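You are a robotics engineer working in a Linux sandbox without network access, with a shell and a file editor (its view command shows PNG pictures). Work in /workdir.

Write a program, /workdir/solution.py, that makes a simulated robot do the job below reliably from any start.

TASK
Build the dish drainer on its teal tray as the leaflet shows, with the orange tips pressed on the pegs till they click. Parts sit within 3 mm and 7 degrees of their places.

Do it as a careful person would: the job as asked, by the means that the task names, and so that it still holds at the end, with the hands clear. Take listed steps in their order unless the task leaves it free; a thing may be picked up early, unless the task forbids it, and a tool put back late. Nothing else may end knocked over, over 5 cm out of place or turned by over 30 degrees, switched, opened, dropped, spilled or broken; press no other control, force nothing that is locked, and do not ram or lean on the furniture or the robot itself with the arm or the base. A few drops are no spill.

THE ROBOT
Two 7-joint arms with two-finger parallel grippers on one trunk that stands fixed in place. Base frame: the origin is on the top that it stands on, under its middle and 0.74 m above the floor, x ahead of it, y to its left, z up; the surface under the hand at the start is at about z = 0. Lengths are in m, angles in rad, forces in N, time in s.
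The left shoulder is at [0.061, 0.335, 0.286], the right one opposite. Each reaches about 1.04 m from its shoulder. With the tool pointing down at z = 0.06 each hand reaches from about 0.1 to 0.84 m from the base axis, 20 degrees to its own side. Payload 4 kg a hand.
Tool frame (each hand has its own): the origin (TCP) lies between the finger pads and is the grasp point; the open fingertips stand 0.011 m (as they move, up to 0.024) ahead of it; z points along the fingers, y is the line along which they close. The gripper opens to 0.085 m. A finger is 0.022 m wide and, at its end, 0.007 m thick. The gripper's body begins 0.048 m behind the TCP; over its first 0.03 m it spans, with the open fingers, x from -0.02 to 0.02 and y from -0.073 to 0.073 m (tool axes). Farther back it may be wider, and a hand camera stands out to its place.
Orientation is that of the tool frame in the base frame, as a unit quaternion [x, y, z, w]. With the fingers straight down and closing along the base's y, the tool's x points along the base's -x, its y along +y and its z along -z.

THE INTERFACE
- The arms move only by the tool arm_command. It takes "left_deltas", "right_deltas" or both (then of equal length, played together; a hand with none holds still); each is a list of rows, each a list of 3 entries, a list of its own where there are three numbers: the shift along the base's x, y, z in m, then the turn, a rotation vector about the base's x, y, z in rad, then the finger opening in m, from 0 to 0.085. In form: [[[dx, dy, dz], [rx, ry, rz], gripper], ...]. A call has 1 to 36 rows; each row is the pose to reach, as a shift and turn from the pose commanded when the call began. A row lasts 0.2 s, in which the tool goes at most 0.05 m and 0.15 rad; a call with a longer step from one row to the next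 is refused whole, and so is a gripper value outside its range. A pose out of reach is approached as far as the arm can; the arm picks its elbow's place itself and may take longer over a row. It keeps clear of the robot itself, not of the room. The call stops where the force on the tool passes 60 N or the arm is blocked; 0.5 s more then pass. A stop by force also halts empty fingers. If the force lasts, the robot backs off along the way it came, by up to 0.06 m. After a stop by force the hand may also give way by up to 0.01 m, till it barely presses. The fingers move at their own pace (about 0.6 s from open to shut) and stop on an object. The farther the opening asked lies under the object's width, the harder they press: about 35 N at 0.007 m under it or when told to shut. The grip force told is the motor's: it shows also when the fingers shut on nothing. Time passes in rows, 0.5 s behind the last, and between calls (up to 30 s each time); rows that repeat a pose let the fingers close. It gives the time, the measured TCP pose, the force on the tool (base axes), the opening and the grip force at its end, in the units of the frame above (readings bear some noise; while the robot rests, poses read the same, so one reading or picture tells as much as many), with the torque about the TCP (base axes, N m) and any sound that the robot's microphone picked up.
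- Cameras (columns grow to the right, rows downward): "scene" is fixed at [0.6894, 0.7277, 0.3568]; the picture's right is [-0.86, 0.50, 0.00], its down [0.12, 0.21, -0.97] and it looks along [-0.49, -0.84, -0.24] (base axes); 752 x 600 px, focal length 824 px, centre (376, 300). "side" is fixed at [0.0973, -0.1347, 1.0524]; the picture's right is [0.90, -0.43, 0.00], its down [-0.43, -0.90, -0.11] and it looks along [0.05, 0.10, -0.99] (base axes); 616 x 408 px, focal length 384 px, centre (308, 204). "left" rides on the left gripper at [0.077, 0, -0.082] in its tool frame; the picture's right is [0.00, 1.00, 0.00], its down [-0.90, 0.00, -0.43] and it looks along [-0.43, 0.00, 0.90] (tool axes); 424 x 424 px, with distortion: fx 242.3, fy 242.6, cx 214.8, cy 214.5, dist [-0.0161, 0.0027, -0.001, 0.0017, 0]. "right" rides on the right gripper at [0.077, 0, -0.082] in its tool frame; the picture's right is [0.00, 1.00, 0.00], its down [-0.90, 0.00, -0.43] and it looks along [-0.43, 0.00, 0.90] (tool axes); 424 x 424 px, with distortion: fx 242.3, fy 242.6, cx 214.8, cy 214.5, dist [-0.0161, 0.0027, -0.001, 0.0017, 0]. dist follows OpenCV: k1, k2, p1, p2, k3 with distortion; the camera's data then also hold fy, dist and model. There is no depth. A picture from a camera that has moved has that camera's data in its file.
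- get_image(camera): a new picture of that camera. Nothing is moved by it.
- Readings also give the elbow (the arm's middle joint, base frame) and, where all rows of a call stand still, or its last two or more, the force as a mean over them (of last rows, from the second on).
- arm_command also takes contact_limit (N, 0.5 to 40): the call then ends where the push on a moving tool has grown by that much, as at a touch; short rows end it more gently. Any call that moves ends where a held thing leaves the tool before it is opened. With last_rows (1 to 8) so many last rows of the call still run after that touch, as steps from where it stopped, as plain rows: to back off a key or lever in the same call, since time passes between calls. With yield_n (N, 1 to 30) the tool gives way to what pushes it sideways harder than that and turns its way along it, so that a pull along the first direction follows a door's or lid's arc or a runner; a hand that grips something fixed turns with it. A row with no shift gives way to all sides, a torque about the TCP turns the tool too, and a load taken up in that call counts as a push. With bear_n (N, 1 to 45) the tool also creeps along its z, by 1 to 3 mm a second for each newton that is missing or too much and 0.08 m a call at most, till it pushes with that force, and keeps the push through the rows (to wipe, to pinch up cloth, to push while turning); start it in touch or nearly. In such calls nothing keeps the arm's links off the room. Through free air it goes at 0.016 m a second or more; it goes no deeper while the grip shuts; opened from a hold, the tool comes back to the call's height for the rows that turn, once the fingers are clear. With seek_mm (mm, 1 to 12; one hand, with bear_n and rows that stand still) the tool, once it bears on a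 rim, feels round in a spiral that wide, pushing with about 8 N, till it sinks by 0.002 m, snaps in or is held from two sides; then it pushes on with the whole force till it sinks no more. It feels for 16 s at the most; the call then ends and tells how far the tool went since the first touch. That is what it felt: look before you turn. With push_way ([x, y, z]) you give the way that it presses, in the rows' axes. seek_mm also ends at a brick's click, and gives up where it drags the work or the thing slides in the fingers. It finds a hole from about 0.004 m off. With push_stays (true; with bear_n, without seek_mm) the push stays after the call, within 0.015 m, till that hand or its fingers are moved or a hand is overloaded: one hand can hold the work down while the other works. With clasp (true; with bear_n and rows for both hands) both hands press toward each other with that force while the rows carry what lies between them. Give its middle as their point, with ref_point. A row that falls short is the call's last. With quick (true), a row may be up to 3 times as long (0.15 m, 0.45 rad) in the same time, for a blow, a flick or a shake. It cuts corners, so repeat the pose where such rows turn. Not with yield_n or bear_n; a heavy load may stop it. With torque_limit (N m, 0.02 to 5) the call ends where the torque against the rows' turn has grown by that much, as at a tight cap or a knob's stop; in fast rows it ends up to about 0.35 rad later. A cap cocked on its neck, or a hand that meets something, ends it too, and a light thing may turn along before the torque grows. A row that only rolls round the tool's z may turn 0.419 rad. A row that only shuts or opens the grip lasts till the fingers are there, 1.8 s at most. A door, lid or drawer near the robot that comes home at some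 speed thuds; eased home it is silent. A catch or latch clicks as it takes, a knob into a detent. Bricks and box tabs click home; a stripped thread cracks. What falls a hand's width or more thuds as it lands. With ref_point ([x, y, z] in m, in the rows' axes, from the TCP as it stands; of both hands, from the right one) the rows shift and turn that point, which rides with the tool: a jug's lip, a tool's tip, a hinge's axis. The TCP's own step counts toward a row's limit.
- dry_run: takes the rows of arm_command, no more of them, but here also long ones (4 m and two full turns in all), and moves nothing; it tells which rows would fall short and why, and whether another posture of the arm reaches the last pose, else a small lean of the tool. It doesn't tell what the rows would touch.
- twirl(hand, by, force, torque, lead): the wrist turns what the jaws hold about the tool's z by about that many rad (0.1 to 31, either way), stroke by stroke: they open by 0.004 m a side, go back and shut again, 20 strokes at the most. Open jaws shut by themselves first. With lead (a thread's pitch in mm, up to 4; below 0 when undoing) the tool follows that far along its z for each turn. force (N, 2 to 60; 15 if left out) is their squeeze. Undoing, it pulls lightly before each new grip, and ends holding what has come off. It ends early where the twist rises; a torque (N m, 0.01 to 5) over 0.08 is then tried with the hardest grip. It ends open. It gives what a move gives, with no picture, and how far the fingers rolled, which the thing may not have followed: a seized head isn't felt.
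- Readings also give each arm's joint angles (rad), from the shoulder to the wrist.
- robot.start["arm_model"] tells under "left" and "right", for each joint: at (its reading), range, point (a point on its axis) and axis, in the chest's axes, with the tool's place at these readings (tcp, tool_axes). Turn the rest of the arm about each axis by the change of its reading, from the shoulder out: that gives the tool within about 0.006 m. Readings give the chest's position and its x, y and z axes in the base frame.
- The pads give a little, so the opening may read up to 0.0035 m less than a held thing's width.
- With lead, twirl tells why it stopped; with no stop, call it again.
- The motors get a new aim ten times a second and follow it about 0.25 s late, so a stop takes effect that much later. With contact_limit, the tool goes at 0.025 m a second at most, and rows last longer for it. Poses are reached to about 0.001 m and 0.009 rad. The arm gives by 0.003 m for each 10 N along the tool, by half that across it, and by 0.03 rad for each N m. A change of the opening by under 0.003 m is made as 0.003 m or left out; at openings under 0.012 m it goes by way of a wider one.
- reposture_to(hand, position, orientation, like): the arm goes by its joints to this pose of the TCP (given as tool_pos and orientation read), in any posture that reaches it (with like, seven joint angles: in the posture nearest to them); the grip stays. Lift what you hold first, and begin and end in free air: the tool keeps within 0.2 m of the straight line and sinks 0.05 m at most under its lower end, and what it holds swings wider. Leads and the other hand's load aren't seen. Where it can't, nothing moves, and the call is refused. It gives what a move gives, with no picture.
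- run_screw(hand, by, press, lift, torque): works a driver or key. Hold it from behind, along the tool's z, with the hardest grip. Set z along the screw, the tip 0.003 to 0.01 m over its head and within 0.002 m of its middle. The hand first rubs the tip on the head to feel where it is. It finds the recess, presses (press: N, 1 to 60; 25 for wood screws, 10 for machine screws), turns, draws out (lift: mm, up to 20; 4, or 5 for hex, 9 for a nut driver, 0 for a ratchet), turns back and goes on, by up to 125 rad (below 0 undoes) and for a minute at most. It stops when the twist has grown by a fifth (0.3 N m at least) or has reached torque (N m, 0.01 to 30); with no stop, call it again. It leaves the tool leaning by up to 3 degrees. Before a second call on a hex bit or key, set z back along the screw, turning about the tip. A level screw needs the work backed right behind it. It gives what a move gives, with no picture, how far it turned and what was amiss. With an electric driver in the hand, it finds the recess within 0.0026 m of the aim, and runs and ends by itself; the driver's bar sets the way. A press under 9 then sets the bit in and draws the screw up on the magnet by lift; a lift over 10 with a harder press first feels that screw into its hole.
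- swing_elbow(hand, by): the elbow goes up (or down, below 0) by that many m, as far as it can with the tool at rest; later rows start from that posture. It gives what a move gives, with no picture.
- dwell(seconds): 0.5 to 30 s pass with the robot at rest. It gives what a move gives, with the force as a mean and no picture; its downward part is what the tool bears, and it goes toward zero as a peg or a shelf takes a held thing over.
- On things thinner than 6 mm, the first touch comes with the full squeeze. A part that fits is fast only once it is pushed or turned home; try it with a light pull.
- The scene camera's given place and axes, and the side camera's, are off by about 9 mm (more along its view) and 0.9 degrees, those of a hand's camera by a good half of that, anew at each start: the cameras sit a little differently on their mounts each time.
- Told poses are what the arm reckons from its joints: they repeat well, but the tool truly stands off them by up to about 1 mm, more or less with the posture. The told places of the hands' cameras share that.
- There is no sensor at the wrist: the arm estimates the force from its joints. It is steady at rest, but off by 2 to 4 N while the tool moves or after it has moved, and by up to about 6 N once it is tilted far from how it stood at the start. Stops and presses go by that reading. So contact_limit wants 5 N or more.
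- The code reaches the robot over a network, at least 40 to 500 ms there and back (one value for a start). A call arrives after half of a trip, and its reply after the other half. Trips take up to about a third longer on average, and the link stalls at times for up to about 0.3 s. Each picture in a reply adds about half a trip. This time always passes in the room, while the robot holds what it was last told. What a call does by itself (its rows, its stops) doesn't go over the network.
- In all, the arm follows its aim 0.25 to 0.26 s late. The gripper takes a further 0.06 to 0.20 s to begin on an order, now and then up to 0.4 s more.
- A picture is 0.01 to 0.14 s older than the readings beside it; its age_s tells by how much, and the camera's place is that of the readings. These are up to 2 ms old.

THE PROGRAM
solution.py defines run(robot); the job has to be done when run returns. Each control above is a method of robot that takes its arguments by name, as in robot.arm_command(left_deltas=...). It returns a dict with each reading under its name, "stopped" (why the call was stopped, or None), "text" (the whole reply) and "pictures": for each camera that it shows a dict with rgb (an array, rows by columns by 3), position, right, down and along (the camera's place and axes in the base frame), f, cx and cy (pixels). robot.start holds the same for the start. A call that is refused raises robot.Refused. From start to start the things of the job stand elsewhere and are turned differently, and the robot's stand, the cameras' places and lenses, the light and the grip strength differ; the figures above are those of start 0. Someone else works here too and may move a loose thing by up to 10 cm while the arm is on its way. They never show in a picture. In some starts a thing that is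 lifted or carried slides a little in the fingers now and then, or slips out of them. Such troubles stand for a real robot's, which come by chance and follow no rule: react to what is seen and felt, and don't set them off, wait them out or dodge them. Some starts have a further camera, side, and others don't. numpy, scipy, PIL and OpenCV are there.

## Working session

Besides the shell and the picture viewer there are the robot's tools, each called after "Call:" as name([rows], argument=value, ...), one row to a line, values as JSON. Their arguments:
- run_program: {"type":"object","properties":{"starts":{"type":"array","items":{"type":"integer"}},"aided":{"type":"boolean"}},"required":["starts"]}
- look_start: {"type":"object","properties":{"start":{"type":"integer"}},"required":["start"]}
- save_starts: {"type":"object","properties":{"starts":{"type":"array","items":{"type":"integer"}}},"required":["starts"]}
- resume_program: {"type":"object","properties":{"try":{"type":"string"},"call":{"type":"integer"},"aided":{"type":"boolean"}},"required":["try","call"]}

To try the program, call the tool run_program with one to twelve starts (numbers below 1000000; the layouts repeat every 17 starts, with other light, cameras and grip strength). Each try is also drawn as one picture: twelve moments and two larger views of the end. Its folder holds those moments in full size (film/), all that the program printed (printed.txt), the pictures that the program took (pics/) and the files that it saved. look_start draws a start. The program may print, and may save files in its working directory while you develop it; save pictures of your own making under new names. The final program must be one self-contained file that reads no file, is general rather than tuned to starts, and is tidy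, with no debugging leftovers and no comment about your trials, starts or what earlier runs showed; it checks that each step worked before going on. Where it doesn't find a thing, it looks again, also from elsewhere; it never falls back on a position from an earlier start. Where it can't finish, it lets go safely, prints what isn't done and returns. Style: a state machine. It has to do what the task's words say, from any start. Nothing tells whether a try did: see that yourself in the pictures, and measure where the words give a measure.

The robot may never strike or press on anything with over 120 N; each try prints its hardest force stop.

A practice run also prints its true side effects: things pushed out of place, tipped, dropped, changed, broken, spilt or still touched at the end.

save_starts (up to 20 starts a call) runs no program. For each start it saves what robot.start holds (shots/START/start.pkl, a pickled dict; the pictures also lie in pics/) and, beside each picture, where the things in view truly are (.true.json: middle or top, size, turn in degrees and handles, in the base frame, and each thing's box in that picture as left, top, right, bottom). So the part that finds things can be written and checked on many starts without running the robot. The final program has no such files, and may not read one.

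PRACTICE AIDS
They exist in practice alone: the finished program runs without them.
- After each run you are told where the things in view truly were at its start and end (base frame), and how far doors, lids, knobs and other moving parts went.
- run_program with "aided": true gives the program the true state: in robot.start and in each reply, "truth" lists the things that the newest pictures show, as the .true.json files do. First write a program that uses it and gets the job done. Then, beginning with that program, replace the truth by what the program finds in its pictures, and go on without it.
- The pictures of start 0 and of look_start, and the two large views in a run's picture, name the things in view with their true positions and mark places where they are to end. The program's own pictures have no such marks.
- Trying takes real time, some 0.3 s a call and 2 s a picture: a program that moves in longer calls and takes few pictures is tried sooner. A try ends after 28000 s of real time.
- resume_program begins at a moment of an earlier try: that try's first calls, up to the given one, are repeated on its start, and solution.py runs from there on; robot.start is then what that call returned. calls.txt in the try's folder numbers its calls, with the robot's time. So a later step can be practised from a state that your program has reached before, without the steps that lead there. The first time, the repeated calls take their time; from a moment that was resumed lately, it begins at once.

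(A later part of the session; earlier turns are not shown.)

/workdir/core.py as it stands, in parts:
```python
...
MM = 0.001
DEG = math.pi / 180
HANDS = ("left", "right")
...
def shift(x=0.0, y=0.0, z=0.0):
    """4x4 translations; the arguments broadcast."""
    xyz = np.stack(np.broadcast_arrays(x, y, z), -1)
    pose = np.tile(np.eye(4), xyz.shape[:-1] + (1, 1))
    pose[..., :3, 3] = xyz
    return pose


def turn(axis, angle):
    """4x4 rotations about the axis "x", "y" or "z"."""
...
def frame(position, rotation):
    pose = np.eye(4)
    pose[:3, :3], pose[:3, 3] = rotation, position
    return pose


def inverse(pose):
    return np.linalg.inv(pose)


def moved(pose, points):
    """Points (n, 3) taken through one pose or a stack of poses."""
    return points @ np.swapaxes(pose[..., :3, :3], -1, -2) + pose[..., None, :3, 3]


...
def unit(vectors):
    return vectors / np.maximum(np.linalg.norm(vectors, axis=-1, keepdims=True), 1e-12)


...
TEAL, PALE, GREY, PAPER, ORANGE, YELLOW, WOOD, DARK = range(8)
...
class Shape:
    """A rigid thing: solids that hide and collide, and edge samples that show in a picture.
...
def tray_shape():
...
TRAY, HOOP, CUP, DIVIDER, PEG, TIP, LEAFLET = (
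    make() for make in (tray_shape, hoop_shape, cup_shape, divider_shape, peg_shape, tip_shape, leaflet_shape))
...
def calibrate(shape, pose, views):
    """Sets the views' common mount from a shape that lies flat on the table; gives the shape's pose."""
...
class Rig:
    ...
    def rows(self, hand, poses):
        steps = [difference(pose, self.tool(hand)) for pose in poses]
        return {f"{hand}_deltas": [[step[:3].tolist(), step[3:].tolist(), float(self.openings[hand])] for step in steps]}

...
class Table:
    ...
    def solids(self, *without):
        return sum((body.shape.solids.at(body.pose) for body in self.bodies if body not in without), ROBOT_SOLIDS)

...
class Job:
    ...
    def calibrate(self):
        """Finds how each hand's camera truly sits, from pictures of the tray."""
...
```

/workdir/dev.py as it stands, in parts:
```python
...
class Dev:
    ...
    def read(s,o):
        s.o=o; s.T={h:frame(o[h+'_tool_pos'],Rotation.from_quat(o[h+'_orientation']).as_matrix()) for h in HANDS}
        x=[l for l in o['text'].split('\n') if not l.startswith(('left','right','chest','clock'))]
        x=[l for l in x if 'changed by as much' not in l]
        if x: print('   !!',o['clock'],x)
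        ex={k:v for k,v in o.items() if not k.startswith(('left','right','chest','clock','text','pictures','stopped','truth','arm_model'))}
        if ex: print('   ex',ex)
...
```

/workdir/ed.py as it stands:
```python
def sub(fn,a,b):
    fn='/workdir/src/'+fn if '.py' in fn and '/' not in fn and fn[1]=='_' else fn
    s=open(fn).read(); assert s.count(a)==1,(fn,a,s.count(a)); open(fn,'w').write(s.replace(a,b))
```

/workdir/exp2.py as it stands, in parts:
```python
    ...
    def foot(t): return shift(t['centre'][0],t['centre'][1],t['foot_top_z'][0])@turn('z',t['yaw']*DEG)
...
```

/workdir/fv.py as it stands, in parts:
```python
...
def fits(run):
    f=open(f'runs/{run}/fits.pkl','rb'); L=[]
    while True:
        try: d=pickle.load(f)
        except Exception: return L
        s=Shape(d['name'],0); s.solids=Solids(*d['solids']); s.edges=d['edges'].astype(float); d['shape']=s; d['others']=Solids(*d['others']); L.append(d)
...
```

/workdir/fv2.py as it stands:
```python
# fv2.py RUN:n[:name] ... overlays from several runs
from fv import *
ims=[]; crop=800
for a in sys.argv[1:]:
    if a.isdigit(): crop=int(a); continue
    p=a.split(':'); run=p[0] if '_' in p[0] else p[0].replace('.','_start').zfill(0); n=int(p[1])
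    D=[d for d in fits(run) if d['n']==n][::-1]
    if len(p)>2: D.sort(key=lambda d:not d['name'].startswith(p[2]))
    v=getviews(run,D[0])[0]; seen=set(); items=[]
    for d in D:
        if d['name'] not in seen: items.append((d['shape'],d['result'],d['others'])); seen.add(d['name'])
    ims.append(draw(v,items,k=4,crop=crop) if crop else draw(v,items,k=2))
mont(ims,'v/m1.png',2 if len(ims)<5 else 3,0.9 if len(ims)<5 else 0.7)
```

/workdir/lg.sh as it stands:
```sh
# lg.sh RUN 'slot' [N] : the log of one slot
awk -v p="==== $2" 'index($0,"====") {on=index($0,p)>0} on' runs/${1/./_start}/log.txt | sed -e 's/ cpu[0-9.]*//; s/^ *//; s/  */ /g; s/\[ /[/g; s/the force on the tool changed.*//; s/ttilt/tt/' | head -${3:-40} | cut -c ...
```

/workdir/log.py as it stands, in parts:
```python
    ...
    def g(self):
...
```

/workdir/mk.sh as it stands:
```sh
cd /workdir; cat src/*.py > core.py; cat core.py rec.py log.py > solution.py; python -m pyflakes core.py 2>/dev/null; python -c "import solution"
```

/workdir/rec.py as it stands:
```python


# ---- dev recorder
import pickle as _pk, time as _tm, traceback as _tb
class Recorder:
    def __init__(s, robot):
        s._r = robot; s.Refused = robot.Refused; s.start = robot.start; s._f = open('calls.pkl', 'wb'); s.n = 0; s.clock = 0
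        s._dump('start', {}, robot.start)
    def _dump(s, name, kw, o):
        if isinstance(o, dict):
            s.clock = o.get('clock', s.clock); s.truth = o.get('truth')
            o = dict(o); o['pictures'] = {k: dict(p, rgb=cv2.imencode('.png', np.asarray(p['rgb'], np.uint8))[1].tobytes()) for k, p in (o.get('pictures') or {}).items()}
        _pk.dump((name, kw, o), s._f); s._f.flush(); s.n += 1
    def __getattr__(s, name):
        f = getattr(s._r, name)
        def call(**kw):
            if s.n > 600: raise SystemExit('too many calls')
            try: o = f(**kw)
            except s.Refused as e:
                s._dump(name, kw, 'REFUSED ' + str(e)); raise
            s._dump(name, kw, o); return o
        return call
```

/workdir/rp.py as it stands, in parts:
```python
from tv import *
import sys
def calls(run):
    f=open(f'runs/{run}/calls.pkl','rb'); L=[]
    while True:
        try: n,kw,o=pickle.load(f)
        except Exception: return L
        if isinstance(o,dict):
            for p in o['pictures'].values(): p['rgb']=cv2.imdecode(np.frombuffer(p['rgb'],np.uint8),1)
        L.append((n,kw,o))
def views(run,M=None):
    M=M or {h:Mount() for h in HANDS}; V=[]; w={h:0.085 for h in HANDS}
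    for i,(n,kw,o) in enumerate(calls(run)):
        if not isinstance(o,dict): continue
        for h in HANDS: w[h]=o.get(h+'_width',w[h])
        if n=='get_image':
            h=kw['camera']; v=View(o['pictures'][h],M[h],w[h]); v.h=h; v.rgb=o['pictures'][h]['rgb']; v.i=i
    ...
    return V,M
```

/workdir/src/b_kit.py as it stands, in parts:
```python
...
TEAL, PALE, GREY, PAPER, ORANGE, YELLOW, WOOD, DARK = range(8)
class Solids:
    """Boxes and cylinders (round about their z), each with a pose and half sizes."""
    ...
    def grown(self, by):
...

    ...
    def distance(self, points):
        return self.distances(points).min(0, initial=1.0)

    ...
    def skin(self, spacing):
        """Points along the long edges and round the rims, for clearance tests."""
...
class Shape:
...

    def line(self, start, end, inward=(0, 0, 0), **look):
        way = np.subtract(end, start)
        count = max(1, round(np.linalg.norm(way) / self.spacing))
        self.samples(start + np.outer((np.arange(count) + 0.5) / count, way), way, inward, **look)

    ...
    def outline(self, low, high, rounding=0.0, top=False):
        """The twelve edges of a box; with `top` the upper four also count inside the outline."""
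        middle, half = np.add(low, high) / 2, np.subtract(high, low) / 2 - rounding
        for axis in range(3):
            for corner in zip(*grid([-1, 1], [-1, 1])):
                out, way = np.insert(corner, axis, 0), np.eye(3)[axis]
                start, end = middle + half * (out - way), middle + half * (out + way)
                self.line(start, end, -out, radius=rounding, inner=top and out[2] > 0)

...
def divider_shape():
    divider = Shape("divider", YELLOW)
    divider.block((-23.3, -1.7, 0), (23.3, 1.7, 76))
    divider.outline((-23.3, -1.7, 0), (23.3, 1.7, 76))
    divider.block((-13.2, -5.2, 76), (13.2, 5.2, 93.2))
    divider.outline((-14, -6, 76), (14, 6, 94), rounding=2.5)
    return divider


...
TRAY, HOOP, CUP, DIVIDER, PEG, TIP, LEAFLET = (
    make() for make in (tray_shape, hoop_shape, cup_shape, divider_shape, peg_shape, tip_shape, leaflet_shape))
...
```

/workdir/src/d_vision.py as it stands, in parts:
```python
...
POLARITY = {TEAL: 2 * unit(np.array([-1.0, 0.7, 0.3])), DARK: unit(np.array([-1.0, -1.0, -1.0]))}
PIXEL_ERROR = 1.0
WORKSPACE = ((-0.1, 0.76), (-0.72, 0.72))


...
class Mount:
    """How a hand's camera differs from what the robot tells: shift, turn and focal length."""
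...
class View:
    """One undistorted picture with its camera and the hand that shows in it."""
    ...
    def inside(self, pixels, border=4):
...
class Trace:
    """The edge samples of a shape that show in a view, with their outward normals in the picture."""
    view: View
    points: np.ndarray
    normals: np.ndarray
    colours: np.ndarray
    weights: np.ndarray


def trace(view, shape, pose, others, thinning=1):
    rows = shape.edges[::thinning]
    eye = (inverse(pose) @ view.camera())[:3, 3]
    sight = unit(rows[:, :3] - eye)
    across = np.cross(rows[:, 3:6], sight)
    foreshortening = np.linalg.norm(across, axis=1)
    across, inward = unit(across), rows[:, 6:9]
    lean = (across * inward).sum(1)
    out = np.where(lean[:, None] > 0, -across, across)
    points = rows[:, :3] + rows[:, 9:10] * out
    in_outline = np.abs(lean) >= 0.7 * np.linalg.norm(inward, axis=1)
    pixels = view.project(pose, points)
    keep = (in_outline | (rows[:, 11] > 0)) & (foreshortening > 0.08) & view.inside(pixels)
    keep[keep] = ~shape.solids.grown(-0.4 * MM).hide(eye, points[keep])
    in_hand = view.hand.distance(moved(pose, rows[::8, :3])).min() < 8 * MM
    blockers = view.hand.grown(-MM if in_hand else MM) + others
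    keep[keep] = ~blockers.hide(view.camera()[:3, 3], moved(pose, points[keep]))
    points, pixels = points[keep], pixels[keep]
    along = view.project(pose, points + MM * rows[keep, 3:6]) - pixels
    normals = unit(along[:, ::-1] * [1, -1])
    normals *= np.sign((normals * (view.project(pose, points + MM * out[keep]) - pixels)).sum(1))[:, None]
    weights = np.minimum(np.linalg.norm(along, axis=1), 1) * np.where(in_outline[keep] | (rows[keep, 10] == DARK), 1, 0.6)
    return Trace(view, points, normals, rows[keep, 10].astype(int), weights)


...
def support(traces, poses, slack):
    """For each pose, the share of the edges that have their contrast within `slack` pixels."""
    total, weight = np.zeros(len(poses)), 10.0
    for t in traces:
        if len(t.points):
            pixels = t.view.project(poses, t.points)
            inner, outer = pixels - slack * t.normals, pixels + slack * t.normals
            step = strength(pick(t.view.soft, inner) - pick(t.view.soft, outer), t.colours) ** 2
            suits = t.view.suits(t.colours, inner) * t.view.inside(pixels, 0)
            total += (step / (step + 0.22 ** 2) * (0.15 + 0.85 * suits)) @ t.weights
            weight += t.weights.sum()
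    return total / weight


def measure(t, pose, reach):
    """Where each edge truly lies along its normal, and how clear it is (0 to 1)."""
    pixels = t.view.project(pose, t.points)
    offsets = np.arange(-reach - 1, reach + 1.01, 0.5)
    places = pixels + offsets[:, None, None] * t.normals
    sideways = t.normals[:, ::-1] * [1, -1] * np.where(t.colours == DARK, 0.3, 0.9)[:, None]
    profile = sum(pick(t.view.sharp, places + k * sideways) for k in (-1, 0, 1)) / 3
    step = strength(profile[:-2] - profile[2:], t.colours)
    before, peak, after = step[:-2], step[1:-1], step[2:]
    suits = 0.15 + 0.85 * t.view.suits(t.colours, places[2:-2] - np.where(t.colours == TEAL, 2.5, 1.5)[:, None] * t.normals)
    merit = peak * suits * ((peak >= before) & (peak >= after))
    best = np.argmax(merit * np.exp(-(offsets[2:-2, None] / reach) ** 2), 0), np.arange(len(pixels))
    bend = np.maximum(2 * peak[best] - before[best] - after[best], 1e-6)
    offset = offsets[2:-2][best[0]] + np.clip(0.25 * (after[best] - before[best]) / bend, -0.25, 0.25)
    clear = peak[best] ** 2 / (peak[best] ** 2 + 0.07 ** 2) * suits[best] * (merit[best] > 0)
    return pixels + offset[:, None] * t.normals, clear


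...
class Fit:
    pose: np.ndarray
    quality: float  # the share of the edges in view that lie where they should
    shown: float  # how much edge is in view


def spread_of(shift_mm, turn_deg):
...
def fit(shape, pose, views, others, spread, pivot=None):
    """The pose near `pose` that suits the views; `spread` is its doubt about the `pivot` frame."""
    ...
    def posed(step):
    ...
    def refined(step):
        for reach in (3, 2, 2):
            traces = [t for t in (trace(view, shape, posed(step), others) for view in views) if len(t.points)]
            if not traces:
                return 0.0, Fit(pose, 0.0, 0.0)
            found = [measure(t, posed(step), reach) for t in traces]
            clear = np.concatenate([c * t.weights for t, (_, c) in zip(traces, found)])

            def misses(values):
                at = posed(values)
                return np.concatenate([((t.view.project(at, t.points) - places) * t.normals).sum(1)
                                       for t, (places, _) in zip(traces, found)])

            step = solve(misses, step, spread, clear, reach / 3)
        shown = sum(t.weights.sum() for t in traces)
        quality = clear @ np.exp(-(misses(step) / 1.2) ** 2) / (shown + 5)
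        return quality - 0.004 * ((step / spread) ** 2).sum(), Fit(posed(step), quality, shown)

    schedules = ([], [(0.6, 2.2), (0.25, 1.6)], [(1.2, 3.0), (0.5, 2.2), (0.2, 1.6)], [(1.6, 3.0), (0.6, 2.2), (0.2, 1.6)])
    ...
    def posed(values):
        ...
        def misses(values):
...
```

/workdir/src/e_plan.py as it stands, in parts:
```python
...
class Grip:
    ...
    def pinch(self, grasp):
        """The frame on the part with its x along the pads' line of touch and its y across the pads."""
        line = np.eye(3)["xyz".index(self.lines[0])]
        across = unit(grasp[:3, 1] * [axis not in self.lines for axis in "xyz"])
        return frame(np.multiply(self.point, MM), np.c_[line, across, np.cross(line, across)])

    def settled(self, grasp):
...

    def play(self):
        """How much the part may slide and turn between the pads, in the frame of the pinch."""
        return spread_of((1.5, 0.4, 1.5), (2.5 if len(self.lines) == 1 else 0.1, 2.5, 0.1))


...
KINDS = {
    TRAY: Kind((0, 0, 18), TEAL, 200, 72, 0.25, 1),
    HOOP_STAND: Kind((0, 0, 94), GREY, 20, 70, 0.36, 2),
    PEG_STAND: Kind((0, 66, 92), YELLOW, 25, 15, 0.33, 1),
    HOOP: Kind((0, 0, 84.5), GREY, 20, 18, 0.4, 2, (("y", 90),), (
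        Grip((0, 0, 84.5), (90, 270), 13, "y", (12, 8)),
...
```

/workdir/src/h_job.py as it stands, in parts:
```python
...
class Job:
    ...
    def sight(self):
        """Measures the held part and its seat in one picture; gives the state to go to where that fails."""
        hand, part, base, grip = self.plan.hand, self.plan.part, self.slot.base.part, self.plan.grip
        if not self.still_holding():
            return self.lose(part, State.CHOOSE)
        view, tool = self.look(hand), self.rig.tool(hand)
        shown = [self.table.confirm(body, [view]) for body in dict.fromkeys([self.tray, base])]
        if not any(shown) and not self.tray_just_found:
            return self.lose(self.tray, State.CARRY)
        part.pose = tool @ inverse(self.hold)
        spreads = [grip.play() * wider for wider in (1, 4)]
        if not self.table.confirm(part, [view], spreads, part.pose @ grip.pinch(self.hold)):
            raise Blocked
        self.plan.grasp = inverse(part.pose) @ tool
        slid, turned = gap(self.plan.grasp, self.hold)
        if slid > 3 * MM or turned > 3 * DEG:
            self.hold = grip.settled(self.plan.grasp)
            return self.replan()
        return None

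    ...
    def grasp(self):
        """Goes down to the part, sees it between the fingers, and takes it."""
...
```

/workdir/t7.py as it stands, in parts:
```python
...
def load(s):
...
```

View /workdir/v/m1.png

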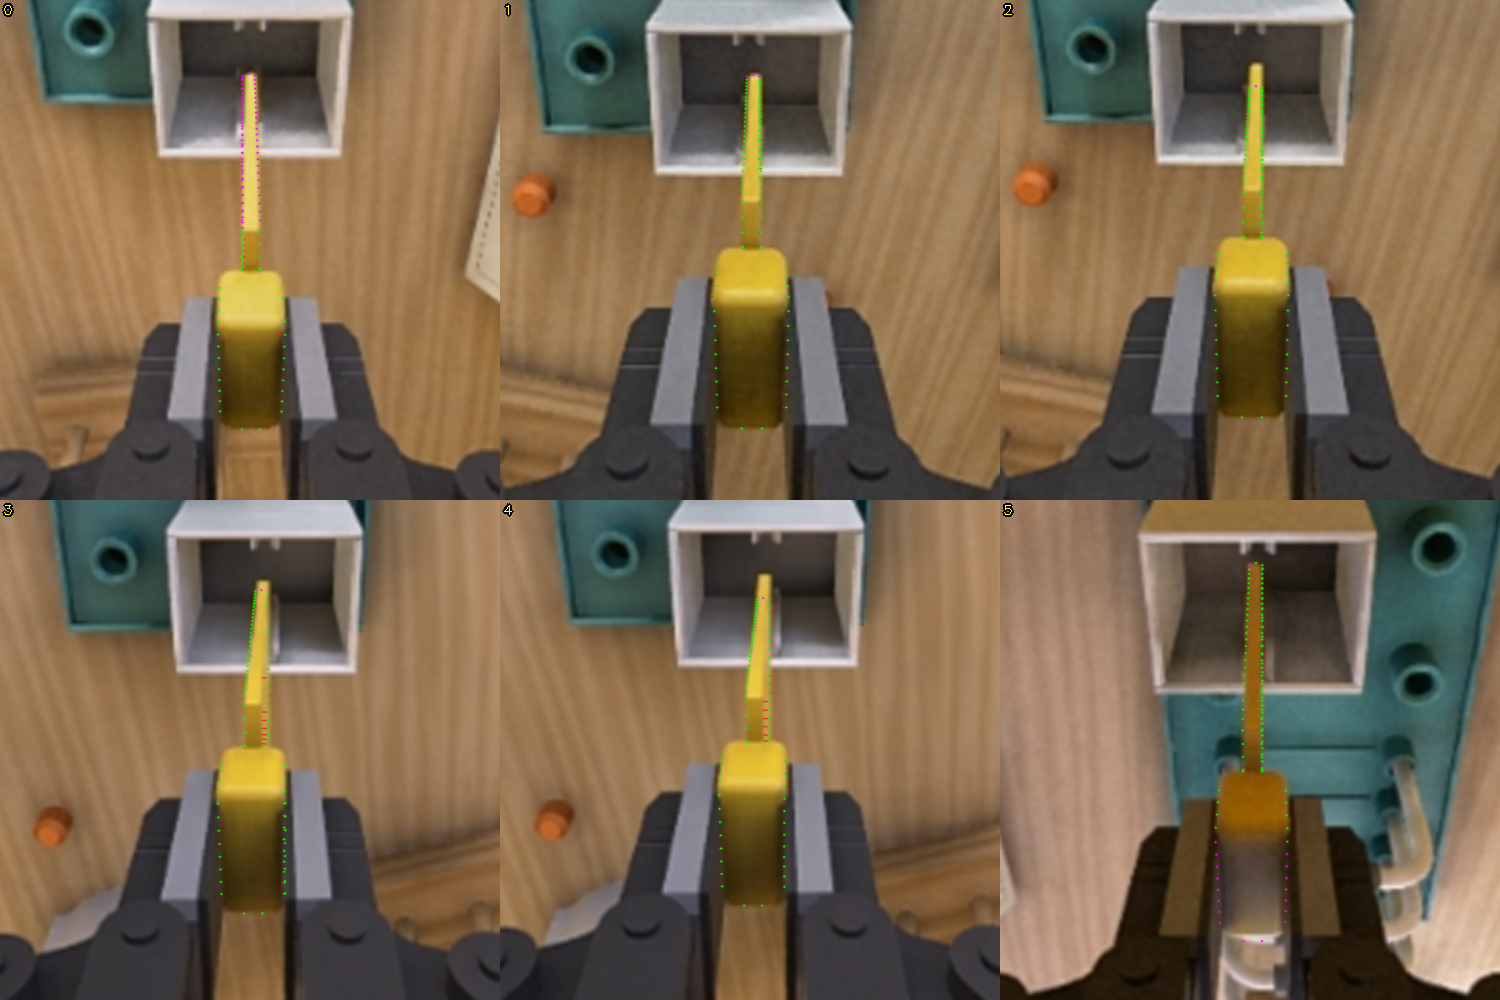

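```bash
cd /workdir; cp -r src src_013; python - <<'E'
from ed import sub
sub('b_kit.py',"count = max(1, round(np.linalg.norm(way) / self.spacing))","count = max(least, round(np.linalg.norm(way) / self.spacing))")
sub('b_kit.py',"def line(self, start, end, inward=(0, 0, 0), **look):","def line(self, start, end, inward=(0, 0, 0), least=1, **look):")
sub('b_kit.py',"self.line(start, end, -out, radius=rounding, inner=top and out[2] > 0)","self.line(start, end, -out, 6, radius=rounding, inner=top and out[2] > 0)")
sub('b_kit.py',"divider.outline((-23.3, -1.7, 0), (23.3, 1.7, 76))","divider.outline((-23.3, -1.5, 0), (23.3, 1.5, 76), top=True)")
sub('d_vision.py',"""    colours: np.ndarray
    weights: np.ndarray
""","""    colours: np.ndarray
    weights: np.ndarray
    lengths: np.ndarray
    leniency: float  # what an edge of the wrong colour still counts; the fingers shade what they hold

    def suits(self, pixels):
        return self.leniency + (1 - self.leniency) * self.view.suits(self.colours, pixels)
""")
sub('d_vision.py',"""    in_hand = view.hand.distance(moved(pose, rows[::8, :3])).min() < 8 * MM
    blockers = view.hand.grown(-MM if in_hand else MM) + others
""","""    from_hand = view.hand.distance(moved(pose, rows[::8, :3] + rows[::8, 9:10] * out[::8])).min()
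    blockers = view.hand.grown(-MM if from_hand < 8 * MM else MM) + others
""")
sub('d_vision.py',"""    weights = np.minimum(np.linalg.norm(along, axis=1), 1) * np.where(in_outline[keep] | (rows[keep, 10] == DARK), 1, 0.6)
    return Trace(view, points, normals, rows[keep, 10].astype(int), weights)
""","""    lengths, worth = np.linalg.norm(along, axis=1), np.where(in_outline[keep] | (rows[keep, 10] == DARK), 1, 0.6)
    return Trace(view, points, normals, rows[keep, 10].astype(int), np.minimum(lengths, 1) * worth, lengths * worth,
                 0.6 if from_hand < 3 * MM else 0.15)
""")
sub('d_vision.py',"""            suits = t.view.suits(t.colours, inner) * t.view.inside(pixels, 0)
            total += (step / (step + 0.22 ** 2) * (0.15 + 0.85 * suits)) @ t.weights
""","""            total += (step / (step + 0.22 ** 2) * t.suits(inner) * t.view.inside(pixels, 0)) @ t.weights
""")
sub('d_vision.py',"suits = 0.15 + 0.85 * t.view.suits(t.colours, places[2:-2]","suits = t.suits(places[2:-2]")
sub('d_vision.py',"""    shown: float  # how much edge is in view
""","""    shown: float  # how much edge is in view
    evidence: float = 0.0  # the length of edge that is found beyond what chance would give
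""")
sub('d_vision.py',"""        shown = sum(t.weights.sum() for t in traces)
        quality = clear @ np.exp(-(misses(step) / 1.2) ** 2) / (shown + 5)
        return quality - 0.004 * ((step / spread) ** 2).sum(), Fit(posed(step), quality, shown)
""","""        weights, lengths = np.concatenate([(t.weights, t.lengths) for t in traces], 1)
        hits = np.concatenate([c for _, c in found]) * np.exp(-(misses(step) / 1.2) ** 2)
        result = Fit(posed(step), hits @ weights / (weights.sum() + 5), weights.sum(), (hits - CHANCE) @ lengths)
        return result.evidence - 0.004 * lengths.sum() * ((step / spread) ** 2).sum(), result
""")
sub('d_vision.py',"return 0.0, Fit(pose, 0.0, 0.0)","return -np.inf, Fit(pose, 0.0, 0.0)")
sub('d_vision.py',"PIXEL_ERROR = 1.0\n","PIXEL_ERROR = 1.0\nCHANCE = 0.25\n")
sub('e_plan.py','''        """The frame on the part with its x along the pads' line of touch and its y across the pads."""
        line = np.eye(3)["xyz".index(self.lines[0])]
        across = unit(grasp[:3, 1] * [axis not in self.lines for axis in "xyz"])
        return frame(np.multiply(self.point, MM), np.c_[line, across, np.cross(line, across)])
''','''        """The frame on the part, at the point, with its y across the pads and its z as upright as that allows."""
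        across = unit(grasp[:3, 1] * [axis not in self.lines for axis in "xyz"])
        forward = unit(np.cross(across, [0, 0, 1]))
        return frame(np.multiply(self.point, MM), np.c_[forward, across, np.cross(forward, across)])
''')
sub('e_plan.py','''    def play(self):
        """How much the part may slide and turn between the pads, in the frame of the pinch."""
        return spread_of((1.5, 0.4, 1.5), (2.5 if len(self.lines) == 1 else 0.1, 2.5, 0.1))
''','''    def play(self, sliding):
        """How much the part may shift and turn between the pads, in the frame of the pinch."""
        roll, spin = {"y": (3, 0.5), "z": (0.3, 3)}.get(self.lines, (0.5, 1))
        return spread_of((1.2, 0.4, 5 if sliding else 1), (roll * (1 + sliding), 7 if sliding else 1.5, spin))
''')
sub('h_job.py',"spreads = [grip.play() * wider for wider in (1, 4)]","spreads = [grip.play(sliding) for sliding in (False, True)]")
E
sh mk.sh
cat > th.py <<'E'
# in-hand fits, with made-up slides
from rp import *
from multiprocessing import Pool
NAME={s.name:s for s in KINDS}
D=pickle.load(open('hand.pkl','rb'))
def mid(shape):
    p=shape.solids.skin(0.01); return (p.min(0)+p.max(0))/2
def view(d):
    p=dict(d['pic']); p['rgb']=cv2.imdecode(np.frombuffer(p['rgb'],np.uint8),1); return View(p,Mount(d['error']),d['w'])
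def tilt(p): return math.degrees(math.acos(min(p[2,2],1)))
def clean(d): return np.linalg.norm(moved(d['pose'],mid(NAME[d['name']])[None])[0]-d['truth']['centre'])<2.6*MM and abs(tilt(d['pose'])-d['truth']['tilt'])<2
def one(i):
    d=D[i]; s=NAME[d['name']]; v=view(d); O=Solids(*d['others']); g=min(KINDS[s].grips,key=lambda g:abs(g.width*MM-d['w']))
    hold=inverse(d['pose'])@v.tool; piv=d['pose']@g.pinch(hold); rng=np.random.default_rng(i)
    F=[fit(s,d['pose'],[v],O,g.play(k),piv) for k in (0,1)]
    sl=rng.uniform(3,9)*(0.5 if s is TIP else 1); pi=rng.uniform(-9,9)
    M=piv@inverse(shift(z=-sl*MM)@turn('y',pi*DEG))@inverse(piv)
    G=[fit(s,M@F[0].pose,[v],O,g.play(k),M@piv) for k in (0,1)]
    e=lambda f:np.linalg.norm((f.pose[:3,3]-F[0].pose[:3,3])[:2])/MM
    return dict(i=i,q=F[0].quality,ev=[f.evidence for f in F],gev=[f.evidence for f in G],gq=G[1].quality,move=np.linalg.norm((F[0].pose-d['pose'])[:2,3])/MM,e=e(F[1]),ge=[e(f) for f in G],sl=sl,pi=pi)
if __name__=='__main__':
    for name in sys.argv[1:]:
        I=[i for i,d in enumerate(D) if d['name']==name and clean(d)]; I=I[::max(1,len(I)//60)]
        with Pool(2) as P: R=P.map(one,I)
        pickle.dump(R,open(f'th_{name}.pkl','wb'))
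        pc=lambda x:np.percentile(x,[0,10,50,90,100]).round(2)
        print(name,len(R),'q',pc([r['q'] for r in R]),'ev',pc([r['ev'][0] for r in R]),'move',pc([r['move'] for r in R]))
        print('  no slide: wide gain',pc([r['ev'][1]/r['ev'][0]-1 for r in R]),'wide err',pc([r['e'] for r in R]))
        print('  slide: gain',pc([(r['gev'][1]-r['gev'][0])/r['gev'][1] for r in R]),'narrow err',pc([r['ge'][0] for r in R]),'wide err',pc([r['ge'][1] for r in R]))
        print('  bad',[(D[r['i']]['run'][-8:],D[r['i']]['n'],r['i'],round(r['e'],1),round(r['ge'][1],1)) for r in R if r['e']>2 or r['ge'][1]>2][:8])
E
time python th.py peg divider cup hoop tip
```

```text
peg 103 q [0.43 0.51 0.62 0.68 0.71] ev [24.85 37.97 61.08 70.9  76.14] move [0.07 0.27 0.8  1.46 2.1 ]
  no slide: wide gain [-0.18 -0.02  0.    0.03  0.32] wide err [0.01 0.03 0.14 2.5  7.2 ]
  slide: gain [-0.02  0.02  0.22  0.45  0.74] narrow err [ 0.26  0.85  3.74  8.01 10.61] wide err [ 0.01  0.03  0.47  6.51 13.55]
  bad [('2_start0', 174, 22, np.float64(0.1), np.float64(3.4)), ('2_start0', 176, 23, np.float64(0.1), np.float64(5.9)), ('2_start0', 194, 26, np.float64(0.6), np.float64(2.4)), ('2_start0', 196, 27, np.float64(0.5), np.float64(2.0)), ('2_start0', 206, 31, np.float64(0.2), np.float64(3.4)), ('2_start0', 259, 36, np.float64(0.0), np.float64(3.0)), ('2_start4', 195, 122, np.float64(0.0), np.float64(4.2)), ('2_start4', 197, 123, np.float64(0.3), np.float64(2.6))]
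divider 21 q [0.59 0.61 0.71 0.74 0.75] ev [42.32 46.72 68.83 73.38 74.12] move [0.29 0.34 0.73 1.07 1.17]
  no slide: wide gain [-0.08 -0.01  0.01  0.21  0.33] wide err [0.02 0.05 0.14 1.08 1.14]
  slide: gain [-0.05  0.    0.21  0.33  0.45] narrow err [ 0.47  0.87  2.12 14.21 19.26] wide err [ 0.05  0.11  0.17  7.23 13.6 ]
  bad [('2_start4', 172, 117, np.float64(0.1), np.float64(12.3)), ('3_start4', 176, 450, np.float64(0.2), np.float64(13.6)), ('3_start4', 178, 451, np.float64(0.1), np.float64(7.2)), ('3_start7', 186, 600, np.float64(0.2), np.float64(2.4))]
cup 53 q [0.45 0.6  0.71 0.74 0.76] ev [ 57.42  94.1  122.1  138.06 142.25] move [0.03 0.18 0.46 1.06 1.8 ]
  no slide: wide gain [-0.01 -0.    0.    0.01  0.5 ] wide err [0.   0.01 0.02 0.14 1.73]
  slide: gain [-0.22  0.01  0.45  0.78  0.99] narrow err [0.02 0.06 0.4  4.28 8.52] wide err [0.   0.01 0.07 0.23 1.78]
  bad []
hoop 61 q [0.65 0.67 0.71 0.78 0.8 ] ev [ 76.6   83.34  90.41 102.85 114.84] move [0.07 0.17 0.96 1.74 2.83]
  no slide: wide gain [-0.02 -0.01 -0.    0.    0.01] wide err [0.   0.01 0.02 0.06 0.18]
  slide: gain [0.02 0.07 0.19 0.44 0.61] narrow err [ 0.2   0.42  1.54  8.13 12.32] wide err [0.01 0.02 0.06 0.13 0.24]
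  bad []
tip 84 q [0.43 0.6  0.69 0.71 0.72] ev [21.31 31.85 47.62 51.15 52.03] move [0.03 0.1  0.33 0.93 1.31]
  no slide: wide gain [-0.03 -0.    0.    0.02  0.09] wide err [0.01 0.02 0.08 0.23 0.45]
  slide: gain [0.01 0.03 0.16 0.31 0.48] narrow err [0.03 0.33 0.83 1.45 1.96] wide err [0.02 0.04 0.12 0.39 0.66]
  bad []
real	1m14.554s
user	2m20.088s
sys	0m1.345s
```

```bash
cd /workdir; python - <<'E'
import pickle,numpy as np
for n in ('peg','divider'):
    R=pickle.load(open(f'th_{n}.pkl','rb'))
    print(n,'slide:',[(r['i'],round(float(r['ge'][1]),1),round(float(r['gev'][1]/r['ev'][0]),2)) for r in R if r['ge'][1]>2])
    print(n,'none:',[(r['i'],round(float(r['e']),1),round(float(r['ev'][1]/r['ev'][0]),2)) for r in R if r['e']>1])
E
```

```text
peg slide: [(22, 3.4, 0.89), (23, 5.9, 0.83), (26, 2.4, 0.78), (27, 2.0, 0.81), (31, 3.4, 0.62), (36, 3.0, 0.84), (122, 4.2, 0.87), (123, 2.6, 0.83), (124, 5.5, 0.8), (125, 2.2, 0.92), (160, 2.3, 0.76), (161, 4.5, 0.95), (163, 4.1, 0.68), (299, 4.9, 0.88), (302, 7.7, 1.15), (314, 6.5, 0.99), (316, 10.0, 1.03), (317, 10.6, 0.91), (361, 6.5, 1.08), (362, 5.7, 1.06), (517, 8.0, 0.89), (519, 2.0, 0.9), (520, 2.5, 0.9), (521, 7.2, 1.04), (522, 3.2, 0.94), (523, 6.8, 1.07), (525, 13.6, 0.89), (563, 2.2, 0.82), (564, 4.2, 0.92), (566, 4.2, 0.74), (628, 3.2, 0.82), (630, 5.0, 1.14), (641, 4.7, 1.32), (643, 8.7, 1.04), (645, 8.3, 1.21), (647, 5.0, 0.82), (648, 8.2, 0.97)]
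peg none: [(28, 1.7, 1.0), (125, 1.1, 0.98), (301, 3.5, 1.01), (302, 4.9, 1.12), (313, 1.0, 1.0), (315, 1.1, 1.01), (361, 6.0, 1.1), (362, 6.6, 1.08), (363, 7.2, 1.16), (454, 2.5, 0.82), (458, 1.2, 0.94), (523, 4.1, 1.07), (525, 2.5, 1.01), (630, 3.1, 1.11), (641, 6.0, 1.32), (642, 2.2, 1.03), (643, 1.4, 0.96), (644, 1.7, 1.0), (645, 3.2, 1.02), (647, 2.0, 1.01), (648, 1.8, 1.05), (649, 6.3, 1.09)]
divider slide: [(117, 12.3, 1.1), (450, 13.6, 1.05), (451, 7.2, 1.05), (600, 2.4, 0.97)]
divider none: [(347, 1.1, 1.24), (348, 1.1, 1.33), (349, 1.1, 1.21)]
```

```bash
cd /workdir; python - <<'E'
from ed import sub
sub('d_vision.py',"""    return Trace(view, points,""","""    if from_hand < 3 * MM:
        worth *= 0.2 + 2 * normals[:, 1] ** 2
    return Trace(view, points,""")
E
sh mk.sh; python th.py peg divider;  python - <<'E'
import pickle,numpy as np
for n in ('peg','divider'):
    R=pickle.load(open(f'/workdir/th_{n}.pkl','rb'))
    print(n,'slide:',[(r['i'],round(float(r['ge'][1]),1),round(float(r['gev'][1]/r['ev'][0]),2)) for r in R if r['ge'][1]>2])
    print(n,'none:',[(r['i'],round(float(r['e']),1),round(float(r['ev'][1]/r['ev'][0]),2)) for r in R if r['e']>1])
E
```

```text
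peg 103 q [0.35 0.45 0.61 0.68 0.74] ev [13.42 25.41 49.37 58.04 66.81] move [0.09 0.27 0.71 1.5  2.27]
  no slide: wide gain [-0.17 -0.01  0.02  0.16  0.92] wide err [ 0.01  0.04  0.15  7.4  31.76]
  slide: gain [-0.31 -0.01  0.28  0.71  1.28] narrow err [ 0.29  0.82  3.78 10.23 13.85] wide err [ 0.    0.09  0.95 11.17 31.64]
  bad [('2_start0', 174, 22, np.float64(0.0), np.float64(11.9)), ('2_start0', 176, 23, np.float64(10.1), np.float64(9.9)), ('2_start0', 190, 24, np.float64(0.3), np.float64(8.7)), ('2_start0', 192, 25, np.float64(0.1), np.float64(31.5)), ('2_start0', 194, 26, np.float64(0.7), np.float64(31.3)), ('2_start0', 196, 27, np.float64(0.3), np.float64(30.9)), ('2_start0', 198, 28, np.float64(31.8), np.float64(0.4)), ('2_start0', 206, 31, np.float64(0.1), np.float64(31.6))]
divider 21 q [0.49 0.51 0.64 0.69 0.7 ] ev [22.65 25.19 44.91 50.16 52.95] move [0.16 0.41 0.69 0.94 1.11]
  no slide: wide gain [-0.03 -0.02  0.09  0.57  0.72] wide err [0.07 0.08 0.19 0.92 1.1 ]
  slide: gain [-0.07 -0.02  0.36  0.49  0.65] narrow err [ 0.22  0.94  1.75 14.36 19.5 ] wide err [ 0.08  0.17  0.4  13.83 21.8 ]
  bad [('2_start4', 172, 117, np.float64(0.2), np.float64(12.5)), ('2_start6', 185, 156, np.float64(0.2), np.float64(13.6)), ('3_start4', 176, 450, np.float64(0.2), np.float64(13.8)), ('3_start4', 178, 451, np.float64(0.2), np.float64(7.3)), ('3_start4', 180, 452, np.float64(0.2), np.float64(21.8)), ('3_start6', 167, 558, np.float64(0.2), np.float64(14.1))]
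peg slide: [(22, 11.9, 0.93), (23, 9.9, 1.29), (24, 8.7, 0.76), (25, 31.5, 0.77), (26, 31.3, 0.96), (27, 30.9, 1.16), (31, 31.6, 1.17), (33, 8.2, 1.03), (34, 9.1, 1.09), (35, 9.0, 1.09), (36, 8.9, 1.04), (37, 9.7, 0.88), (122, 4.4, 0.57), (123, 11.3, 0.47), (124, 7.1, 0.37), (125, 2.9, 0.36), (160, 2.1, 0.55), (161, 4.9, 0.88), (210, 8.9, 0.42), (211, 6.9, 0.75), (299, 5.1, 0.88), (300, 10.2, 1.21), (301, 17.5, 1.0), (302, 3.6, 1.15), (316, 10.2, 1.19), (317, 10.8, 1.09), (361, 5.6, 1.28), (362, 6.9, 1.28), (363, 7.4, 1.76), (412, 7.6, 1.04), (517, 8.1, 0.82), (519, 5.7, 0.75), (520, 3.8, 0.85), (521, 7.5, 1.21), (522, 8.3, 1.09), (523, 7.9, 1.19), (524, 8.5, 1.8), (525, 20.9, 0.85), (563, 8.5, 0.66), (564, 4.4, 0.78), (628, 3.3, 0.69), (630, 22.9, 1.07), (641, 9.9, 1.89), (642, 2.6, 1.21), (643, 9.1, 1.26), (644, 20.6, 0.9), (645, 10.2, 1.73), (647, 17.9, 1.1), (648, 8.2, 0.9), (649, 9.0, 1.12)]
peg none: [(23, 10.1, 1.28), (28, 31.8, 1.18), (34, 9.1, 1.12), (35, 9.1, 1.04), (301, 3.8, 1.12), (302, 2.2, 1.09), (317, 10.6, 1.31), (360, 8.2, 0.83), (361, 6.9, 1.13), (362, 6.4, 1.41), (363, 7.5, 1.76), (412, 7.9, 1.13), (521, 7.7, 1.21), (522, 3.0, 1.12), (523, 10.9, 1.37), (524, 1.9, 1.2), (525, 4.5, 1.04), (630, 4.9, 1.16), (641, 6.9, 1.92), (642, 2.9, 1.1), (643, 1.4, 1.04), (644, 1.8, 1.05), (645, 2.6, 1.05), (647, 17.1, 1.22), (648, 2.0, 1.03), (649, 2.4, 1.15)]
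divider slide: [(117, 12.5, 1.31), (156, 13.6, 1.12), (450, 13.8, 1.16), (451, 7.3, 1.17), (452, 21.8, 1.21), (558, 14.1, 1.11)]
divider none: [(347, 1.1, 1.67), (349, 1.0, 1.72)]
```

```bash
cd /workdir; python - <<'E'
from ed import sub
sub('d_vision.py',"""    if from_hand < 3 * MM:
        worth *= 0.2 + 2 * normals[:, 1] ** 2
""","")
E
sh mk.sh; for r in 0 1 2 4 5 6 7; do bash lg.sh 013.$r "cutlery cup" 400 170 | awk '/^carry -> ALIGN/{f=1} f' | grep -E "tray|cup ok|play|insert|press" | sed -E 's/ d\[[^]]*\]//; s/F\[.*//; s/.push_way.*\}//' | awk '/play/&&!p{print a; print b; p=1} p{print} {a=b;b=$0} /^press/{exit}' | cut -c1-100; echo; done;  python fv2.py 0 013.6:132:tray 013.6:138:tray
```

```text
#143 tray ok q0.75 s83 r0.0 tilt 0.2 err [-1.1 -0.4 -1. ] tt 0
#143 cup ok q0.68(0.68/0.71) s140 r0.1 tilt 0.4 err [0.1 -0.8 0.2] tt 1
#144 play {'contact_limit': 7} off [0.9 0.5 2.8] 
insert -> PRESS #144 t297 misfit [0.2 0.3 16.5] lean 0.2 w54.0 left 0.8
#145 tray ok q0.67 s78 r0.0 tilt 0.2 err [-1.5 -0.5 -1. ] tt 0
#145 cup ok q0.70 s123 r0.5 tilt 0.1 err [0.1 -0.6 0.3] tt 0
press -> RELEASE #145 t297 left 0.7

#134 tray ok q0.66 s93 r0.1 tilt 0.1 err [-2.5 0.7 -2.2] tt 0
#134 cup ok q0.66(0.66/0.67) s141 r0.2 tilt 0.2 err [-0.9 0.2 -1.3] tt 1
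#135 play {'contact_limit': 7} off [0.1 -0.4 2. ] 
insert -> PRESS #135 t278 misfit [-0.1 -0.3 16.1] lean 0.1 w54.0 left -0.0
#136 tray ok q0.61 s82 r0.1 tilt 0.2 err [-2.2 0.5 -2.1] tt 0
#136 cup ok q0.66 s124 r0.5 tilt 0.3 err [-1. -0. -1.3] tt 0
press -> RELEASE #136 t278 left -0.0



#128 play {'contact_limit': 10} off [0.3 0.9 56.2] 
#138 cup ok q0.70 s105 r0.4 tilt 1.0 err [-1.9 1.6 -8.1] tt 0
#141 cup ok q0.52 s122 r0.4 tilt 0.8 err [-2.1 2. -4.9] tt 0
#145 tray ok q0.73 s123 r0.1 tilt 0.1 err [-1.1 1. -1.3] tt 0
#145 cup ok q0.65(0.65/0.64) s141 r0.1 tilt 0.2 err [-0.7 1. -0.8] tt 0
#147 tray ok q0.74 s81 r0.1 tilt 0.2 err [-0.8 1. -1.9] tt 0
#147 cup ok q0.67(0.67/0.66) s141 r0.0 tilt 0.2 err [-0.4 0.5 -1.4] tt 0
#149 tray ok q0.71 s78 r0.1 tilt 0.2 err [-0.9 1. -1.8] tt 0
#149 cup ok q0.67(0.67/0.67) s141 r0.1 tilt 0.5 err [-1. 0.7 -1.6] tt 0
#150 play {'contact_limit': 7} off [0.4 -0.5 2. ] 
insert -> PRESS #150 t335 misfit [-0.2 -0.1 15.6] lean 0.5 w54.0 left 0.0
#151 tray ok q0.67 s76 r0.1 tilt 0.2 err [-1.2 1.4 -1.8] tt 0
#151 cup ok q0.64 s124 r0.3 tilt 0.0 err [-0.8 0.5 -1. ] tt 0
press -> RELEASE #151 t335 left -0.0


#129 tray ok q0.73 s85 r0.1 tilt 0.2 err [-1.4 0.4 -1.9] tt 0
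#129 cup ok q0.70(0.70/0.72) s139 r0.5 tilt 0.2 err [-0.3 0.5 -0.6] tt 0
#130 play {'contact_limit': 7} off [0.4 0.2 2.1] 
insert -> PRESS #130 t305 misfit [0.2 -0.1 15.5] lean 0.4 w54.0 left 0.1
#131 tray ok q0.64 s83 r0.0 tilt 0.2 err [-1.8 0.3 -1.9] tt 0
#131 cup ok q0.70 s123 r0.5 tilt 0.3 err [-0.5 0.3 -1. ] tt 0
press -> RELEASE #131 t305 left -0.1

#138 tray ok q0.71 s109 r0.1 tilt 0.1 err [-2. -0.8 -1.4] tt 0
#138 cup ok q0.73(0.73/0.74) s133 r0.3 tilt 0.2 err [0.5 0.6 1. ] tt 0
#139 play {'contact_limit': 7} off [0.3 0.4 15. ] 
#140 play {'bear_n': 10, 'seek_mm': 4,  off [-1.6 2.9 -5.2] 
insert -> PRESS #140 t316 misfit [-0.3 0.5 16.5] lean 0.1 w54.0 left 7.9
#141 play {'bear_n': 12,  off [1. 0.4 -1.2] 
#143 play {'bear_n': 25,  off [0.1 0. -4.5] 
#144 play {} off [0. -0.1 -6. ] 
#145 tray ok q0.69 s109 r0.1 tilt 0.0 err [-2.2 -1.2 -1.1] tt 0
press RAISED Blocked() line raise Blocked

#166 tray ok q0.67 s89 r0.1 tilt 0.2 err [-1.5 0.7 -1.2] tt 0
#166 cup ok q0.57(0.57/0.61) s143 r0.2 tilt 0.7 err [-0.8 0.1 0.4] tt 1
#167 play {'contact_limit': 7} off [-0.1 -0.1 3.3] 
insert -> PRESS #167 t389 misfit [0. -0. 16.9] lean 0.5 w54.1 left 1.3
#168 tray NO q0.56 s78 r0.3 tilt 0.2 err [-1.5 0.7 -1.2] tt 0
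#168 cup ok q0.59 s126 r0.7 tilt 0.5 err [-0.8 0.2 -0. ] tt 1
press -> RELEASE #168 t389 left 1.3
```

View /workdir/v/m1.png

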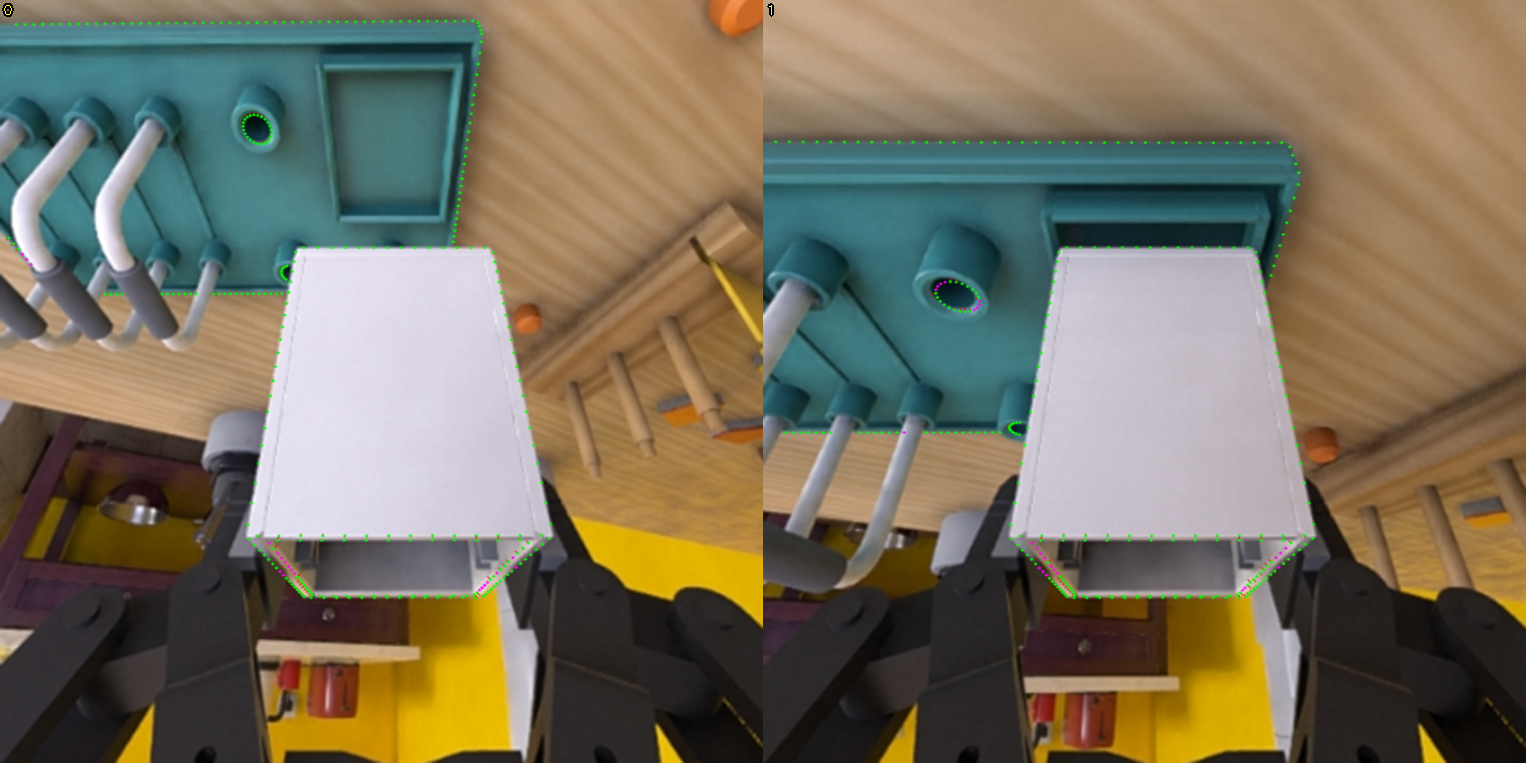

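```bash
cd /workdir; cat > t14.py <<'E'
# tray model variants: recalibrate, then refit the sights; errors against the truth
from fv import *
import re,core
from multiprocessing import Pool
def variant(r,hx=135,hy=72,top=18,extra=None):
    t=tray_shape(); keep=t.edges[t.edges[:,10]==DARK]; t.edges=t.edges[:0]
    t.outline((-hx,-hy,0),(hx,hy,top),rounding=r); t.edges=np.r_[t.edges,keep]
    if extra: extra(t)
    return t
def load(run):
    L=calls(run); log=open(f'runs/{run}/log.txt').read()
    ns=[int(x) for x in re.findall(r'(?:survey|calibrate) -> \w+ #(\d+)',log)][-3:]
    M={h:Mount() for h in HANDS}; w={h:0.085 for h in HANDS}; V={}
    D=[d for d in fits(run) if d['name']=='tray' and len(d['views'])==1][::4]; need={d['views'][0][0] for d in D}
    for i,(n,kw,o) in enumerate(L,1):
        if not isinstance(o,dict): continue
        for h in HANDS: w[h]=o.get(h+'_width',w[h])
        if n=='get_image' and (ns[0]<i<=ns[2] or i in need):
            h=kw['camera']; v=View(o['pictures'][h],M[h],w[h]); v.h=h; v.t=next((t for t in o['truth'] if t['name']=='drainer tray'),None); V[i]=v
    cal={h:[v for i,v in V.items() if i<=ns[2] and v.h==h] for h in HANDS}
    return M,cal,[(d,V[d['views'][0][0]]) for d in D if d['q']>0.6 and V[d['views'][0][0]].t]
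def test(a):
    run,VS=a; M,cal,S=load(run); out=[]
    for mk in VS:
        T=eval(mk); E=[]; C=[]
        for h in HANDS:
            M[h].error=np.zeros(7); f=calibrate(T,foot(cal[h][0].t),cal[h]); C.append(np.r_[f.quality,M[h].error[2]*1000,M[h].error[6]*100])
        for d,v in S:
            s=Shape('tray',TEAL); s.solids=d['shape'].solids; n0=len(TRAY.solids.poses); R=Solids(s.solids.poses[n0:],s.solids.halves[n0:],s.solids.rounds[n0:])
            s.edges=T.edges[R.distance(T.edges[:,:3])>1.8*MM]
            f=fit(s,d['pose'],[v],d['others'],d['spread']); e=(f.pose[:3,3]-foot(v.t)[:3,3])*1000; a=unit(v.told[:2,2])
            E.append([e[:2]@a,e[0]*a[1]-e[1]*a[0],e[2],f.quality])
        out.append((np.array(C),np.array(E)))
    return out
if __name__=='__main__':
    VS=sys.argv[1:]
    with Pool(2) as P: R=P.map(test,[(f'013_start{i}',VS) for i in (1,2,4,5,6,7)],1)
    for k,mk in enumerate(VS):
        C=np.concatenate([r[k][0] for r in R]); E=np.concatenate([r[k][1] for r in R])
        print(mk,len(E),'cal q,z,f',C.mean(0),'err along,across,z,q',E.mean(0),'sd',E.std(0))
E
time python t14.py "variant(0)" "variant(1.0)" "variant(2.0)" "variant(3.0)"
```

```text
variant(0) 121 cal q,z,f [ 0.85 -1.07 -0.6 ] err along,across,z,q [ 0.79 -0.21 -0.42  0.78] sd [1.19 0.92 0.39 0.08]
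variant(1.0) 121 cal q,z,f [ 0.86 -1.14 -0.38] err along,across,z,q [ 0.75 -0.2  -0.19  0.79] sd [1.1  0.86 0.37 0.07]
variant(2.0) 121 cal q,z,f [ 0.87 -1.23 -0.37] err along,across,z,q [ 0.63 -0.23 -0.16  0.75] sd [1.03 0.92 0.46 0.18]
variant(3.0) 121 cal q,z,f [ 0.87 -1.35 -0.32] err along,across,z,q [ 0.55 -0.22 -0.16  0.7 ] sd [1.13 0.88 0.46 0.26]
real	1m4.097s
user	1m57.348s
sys	0m1.424s
```

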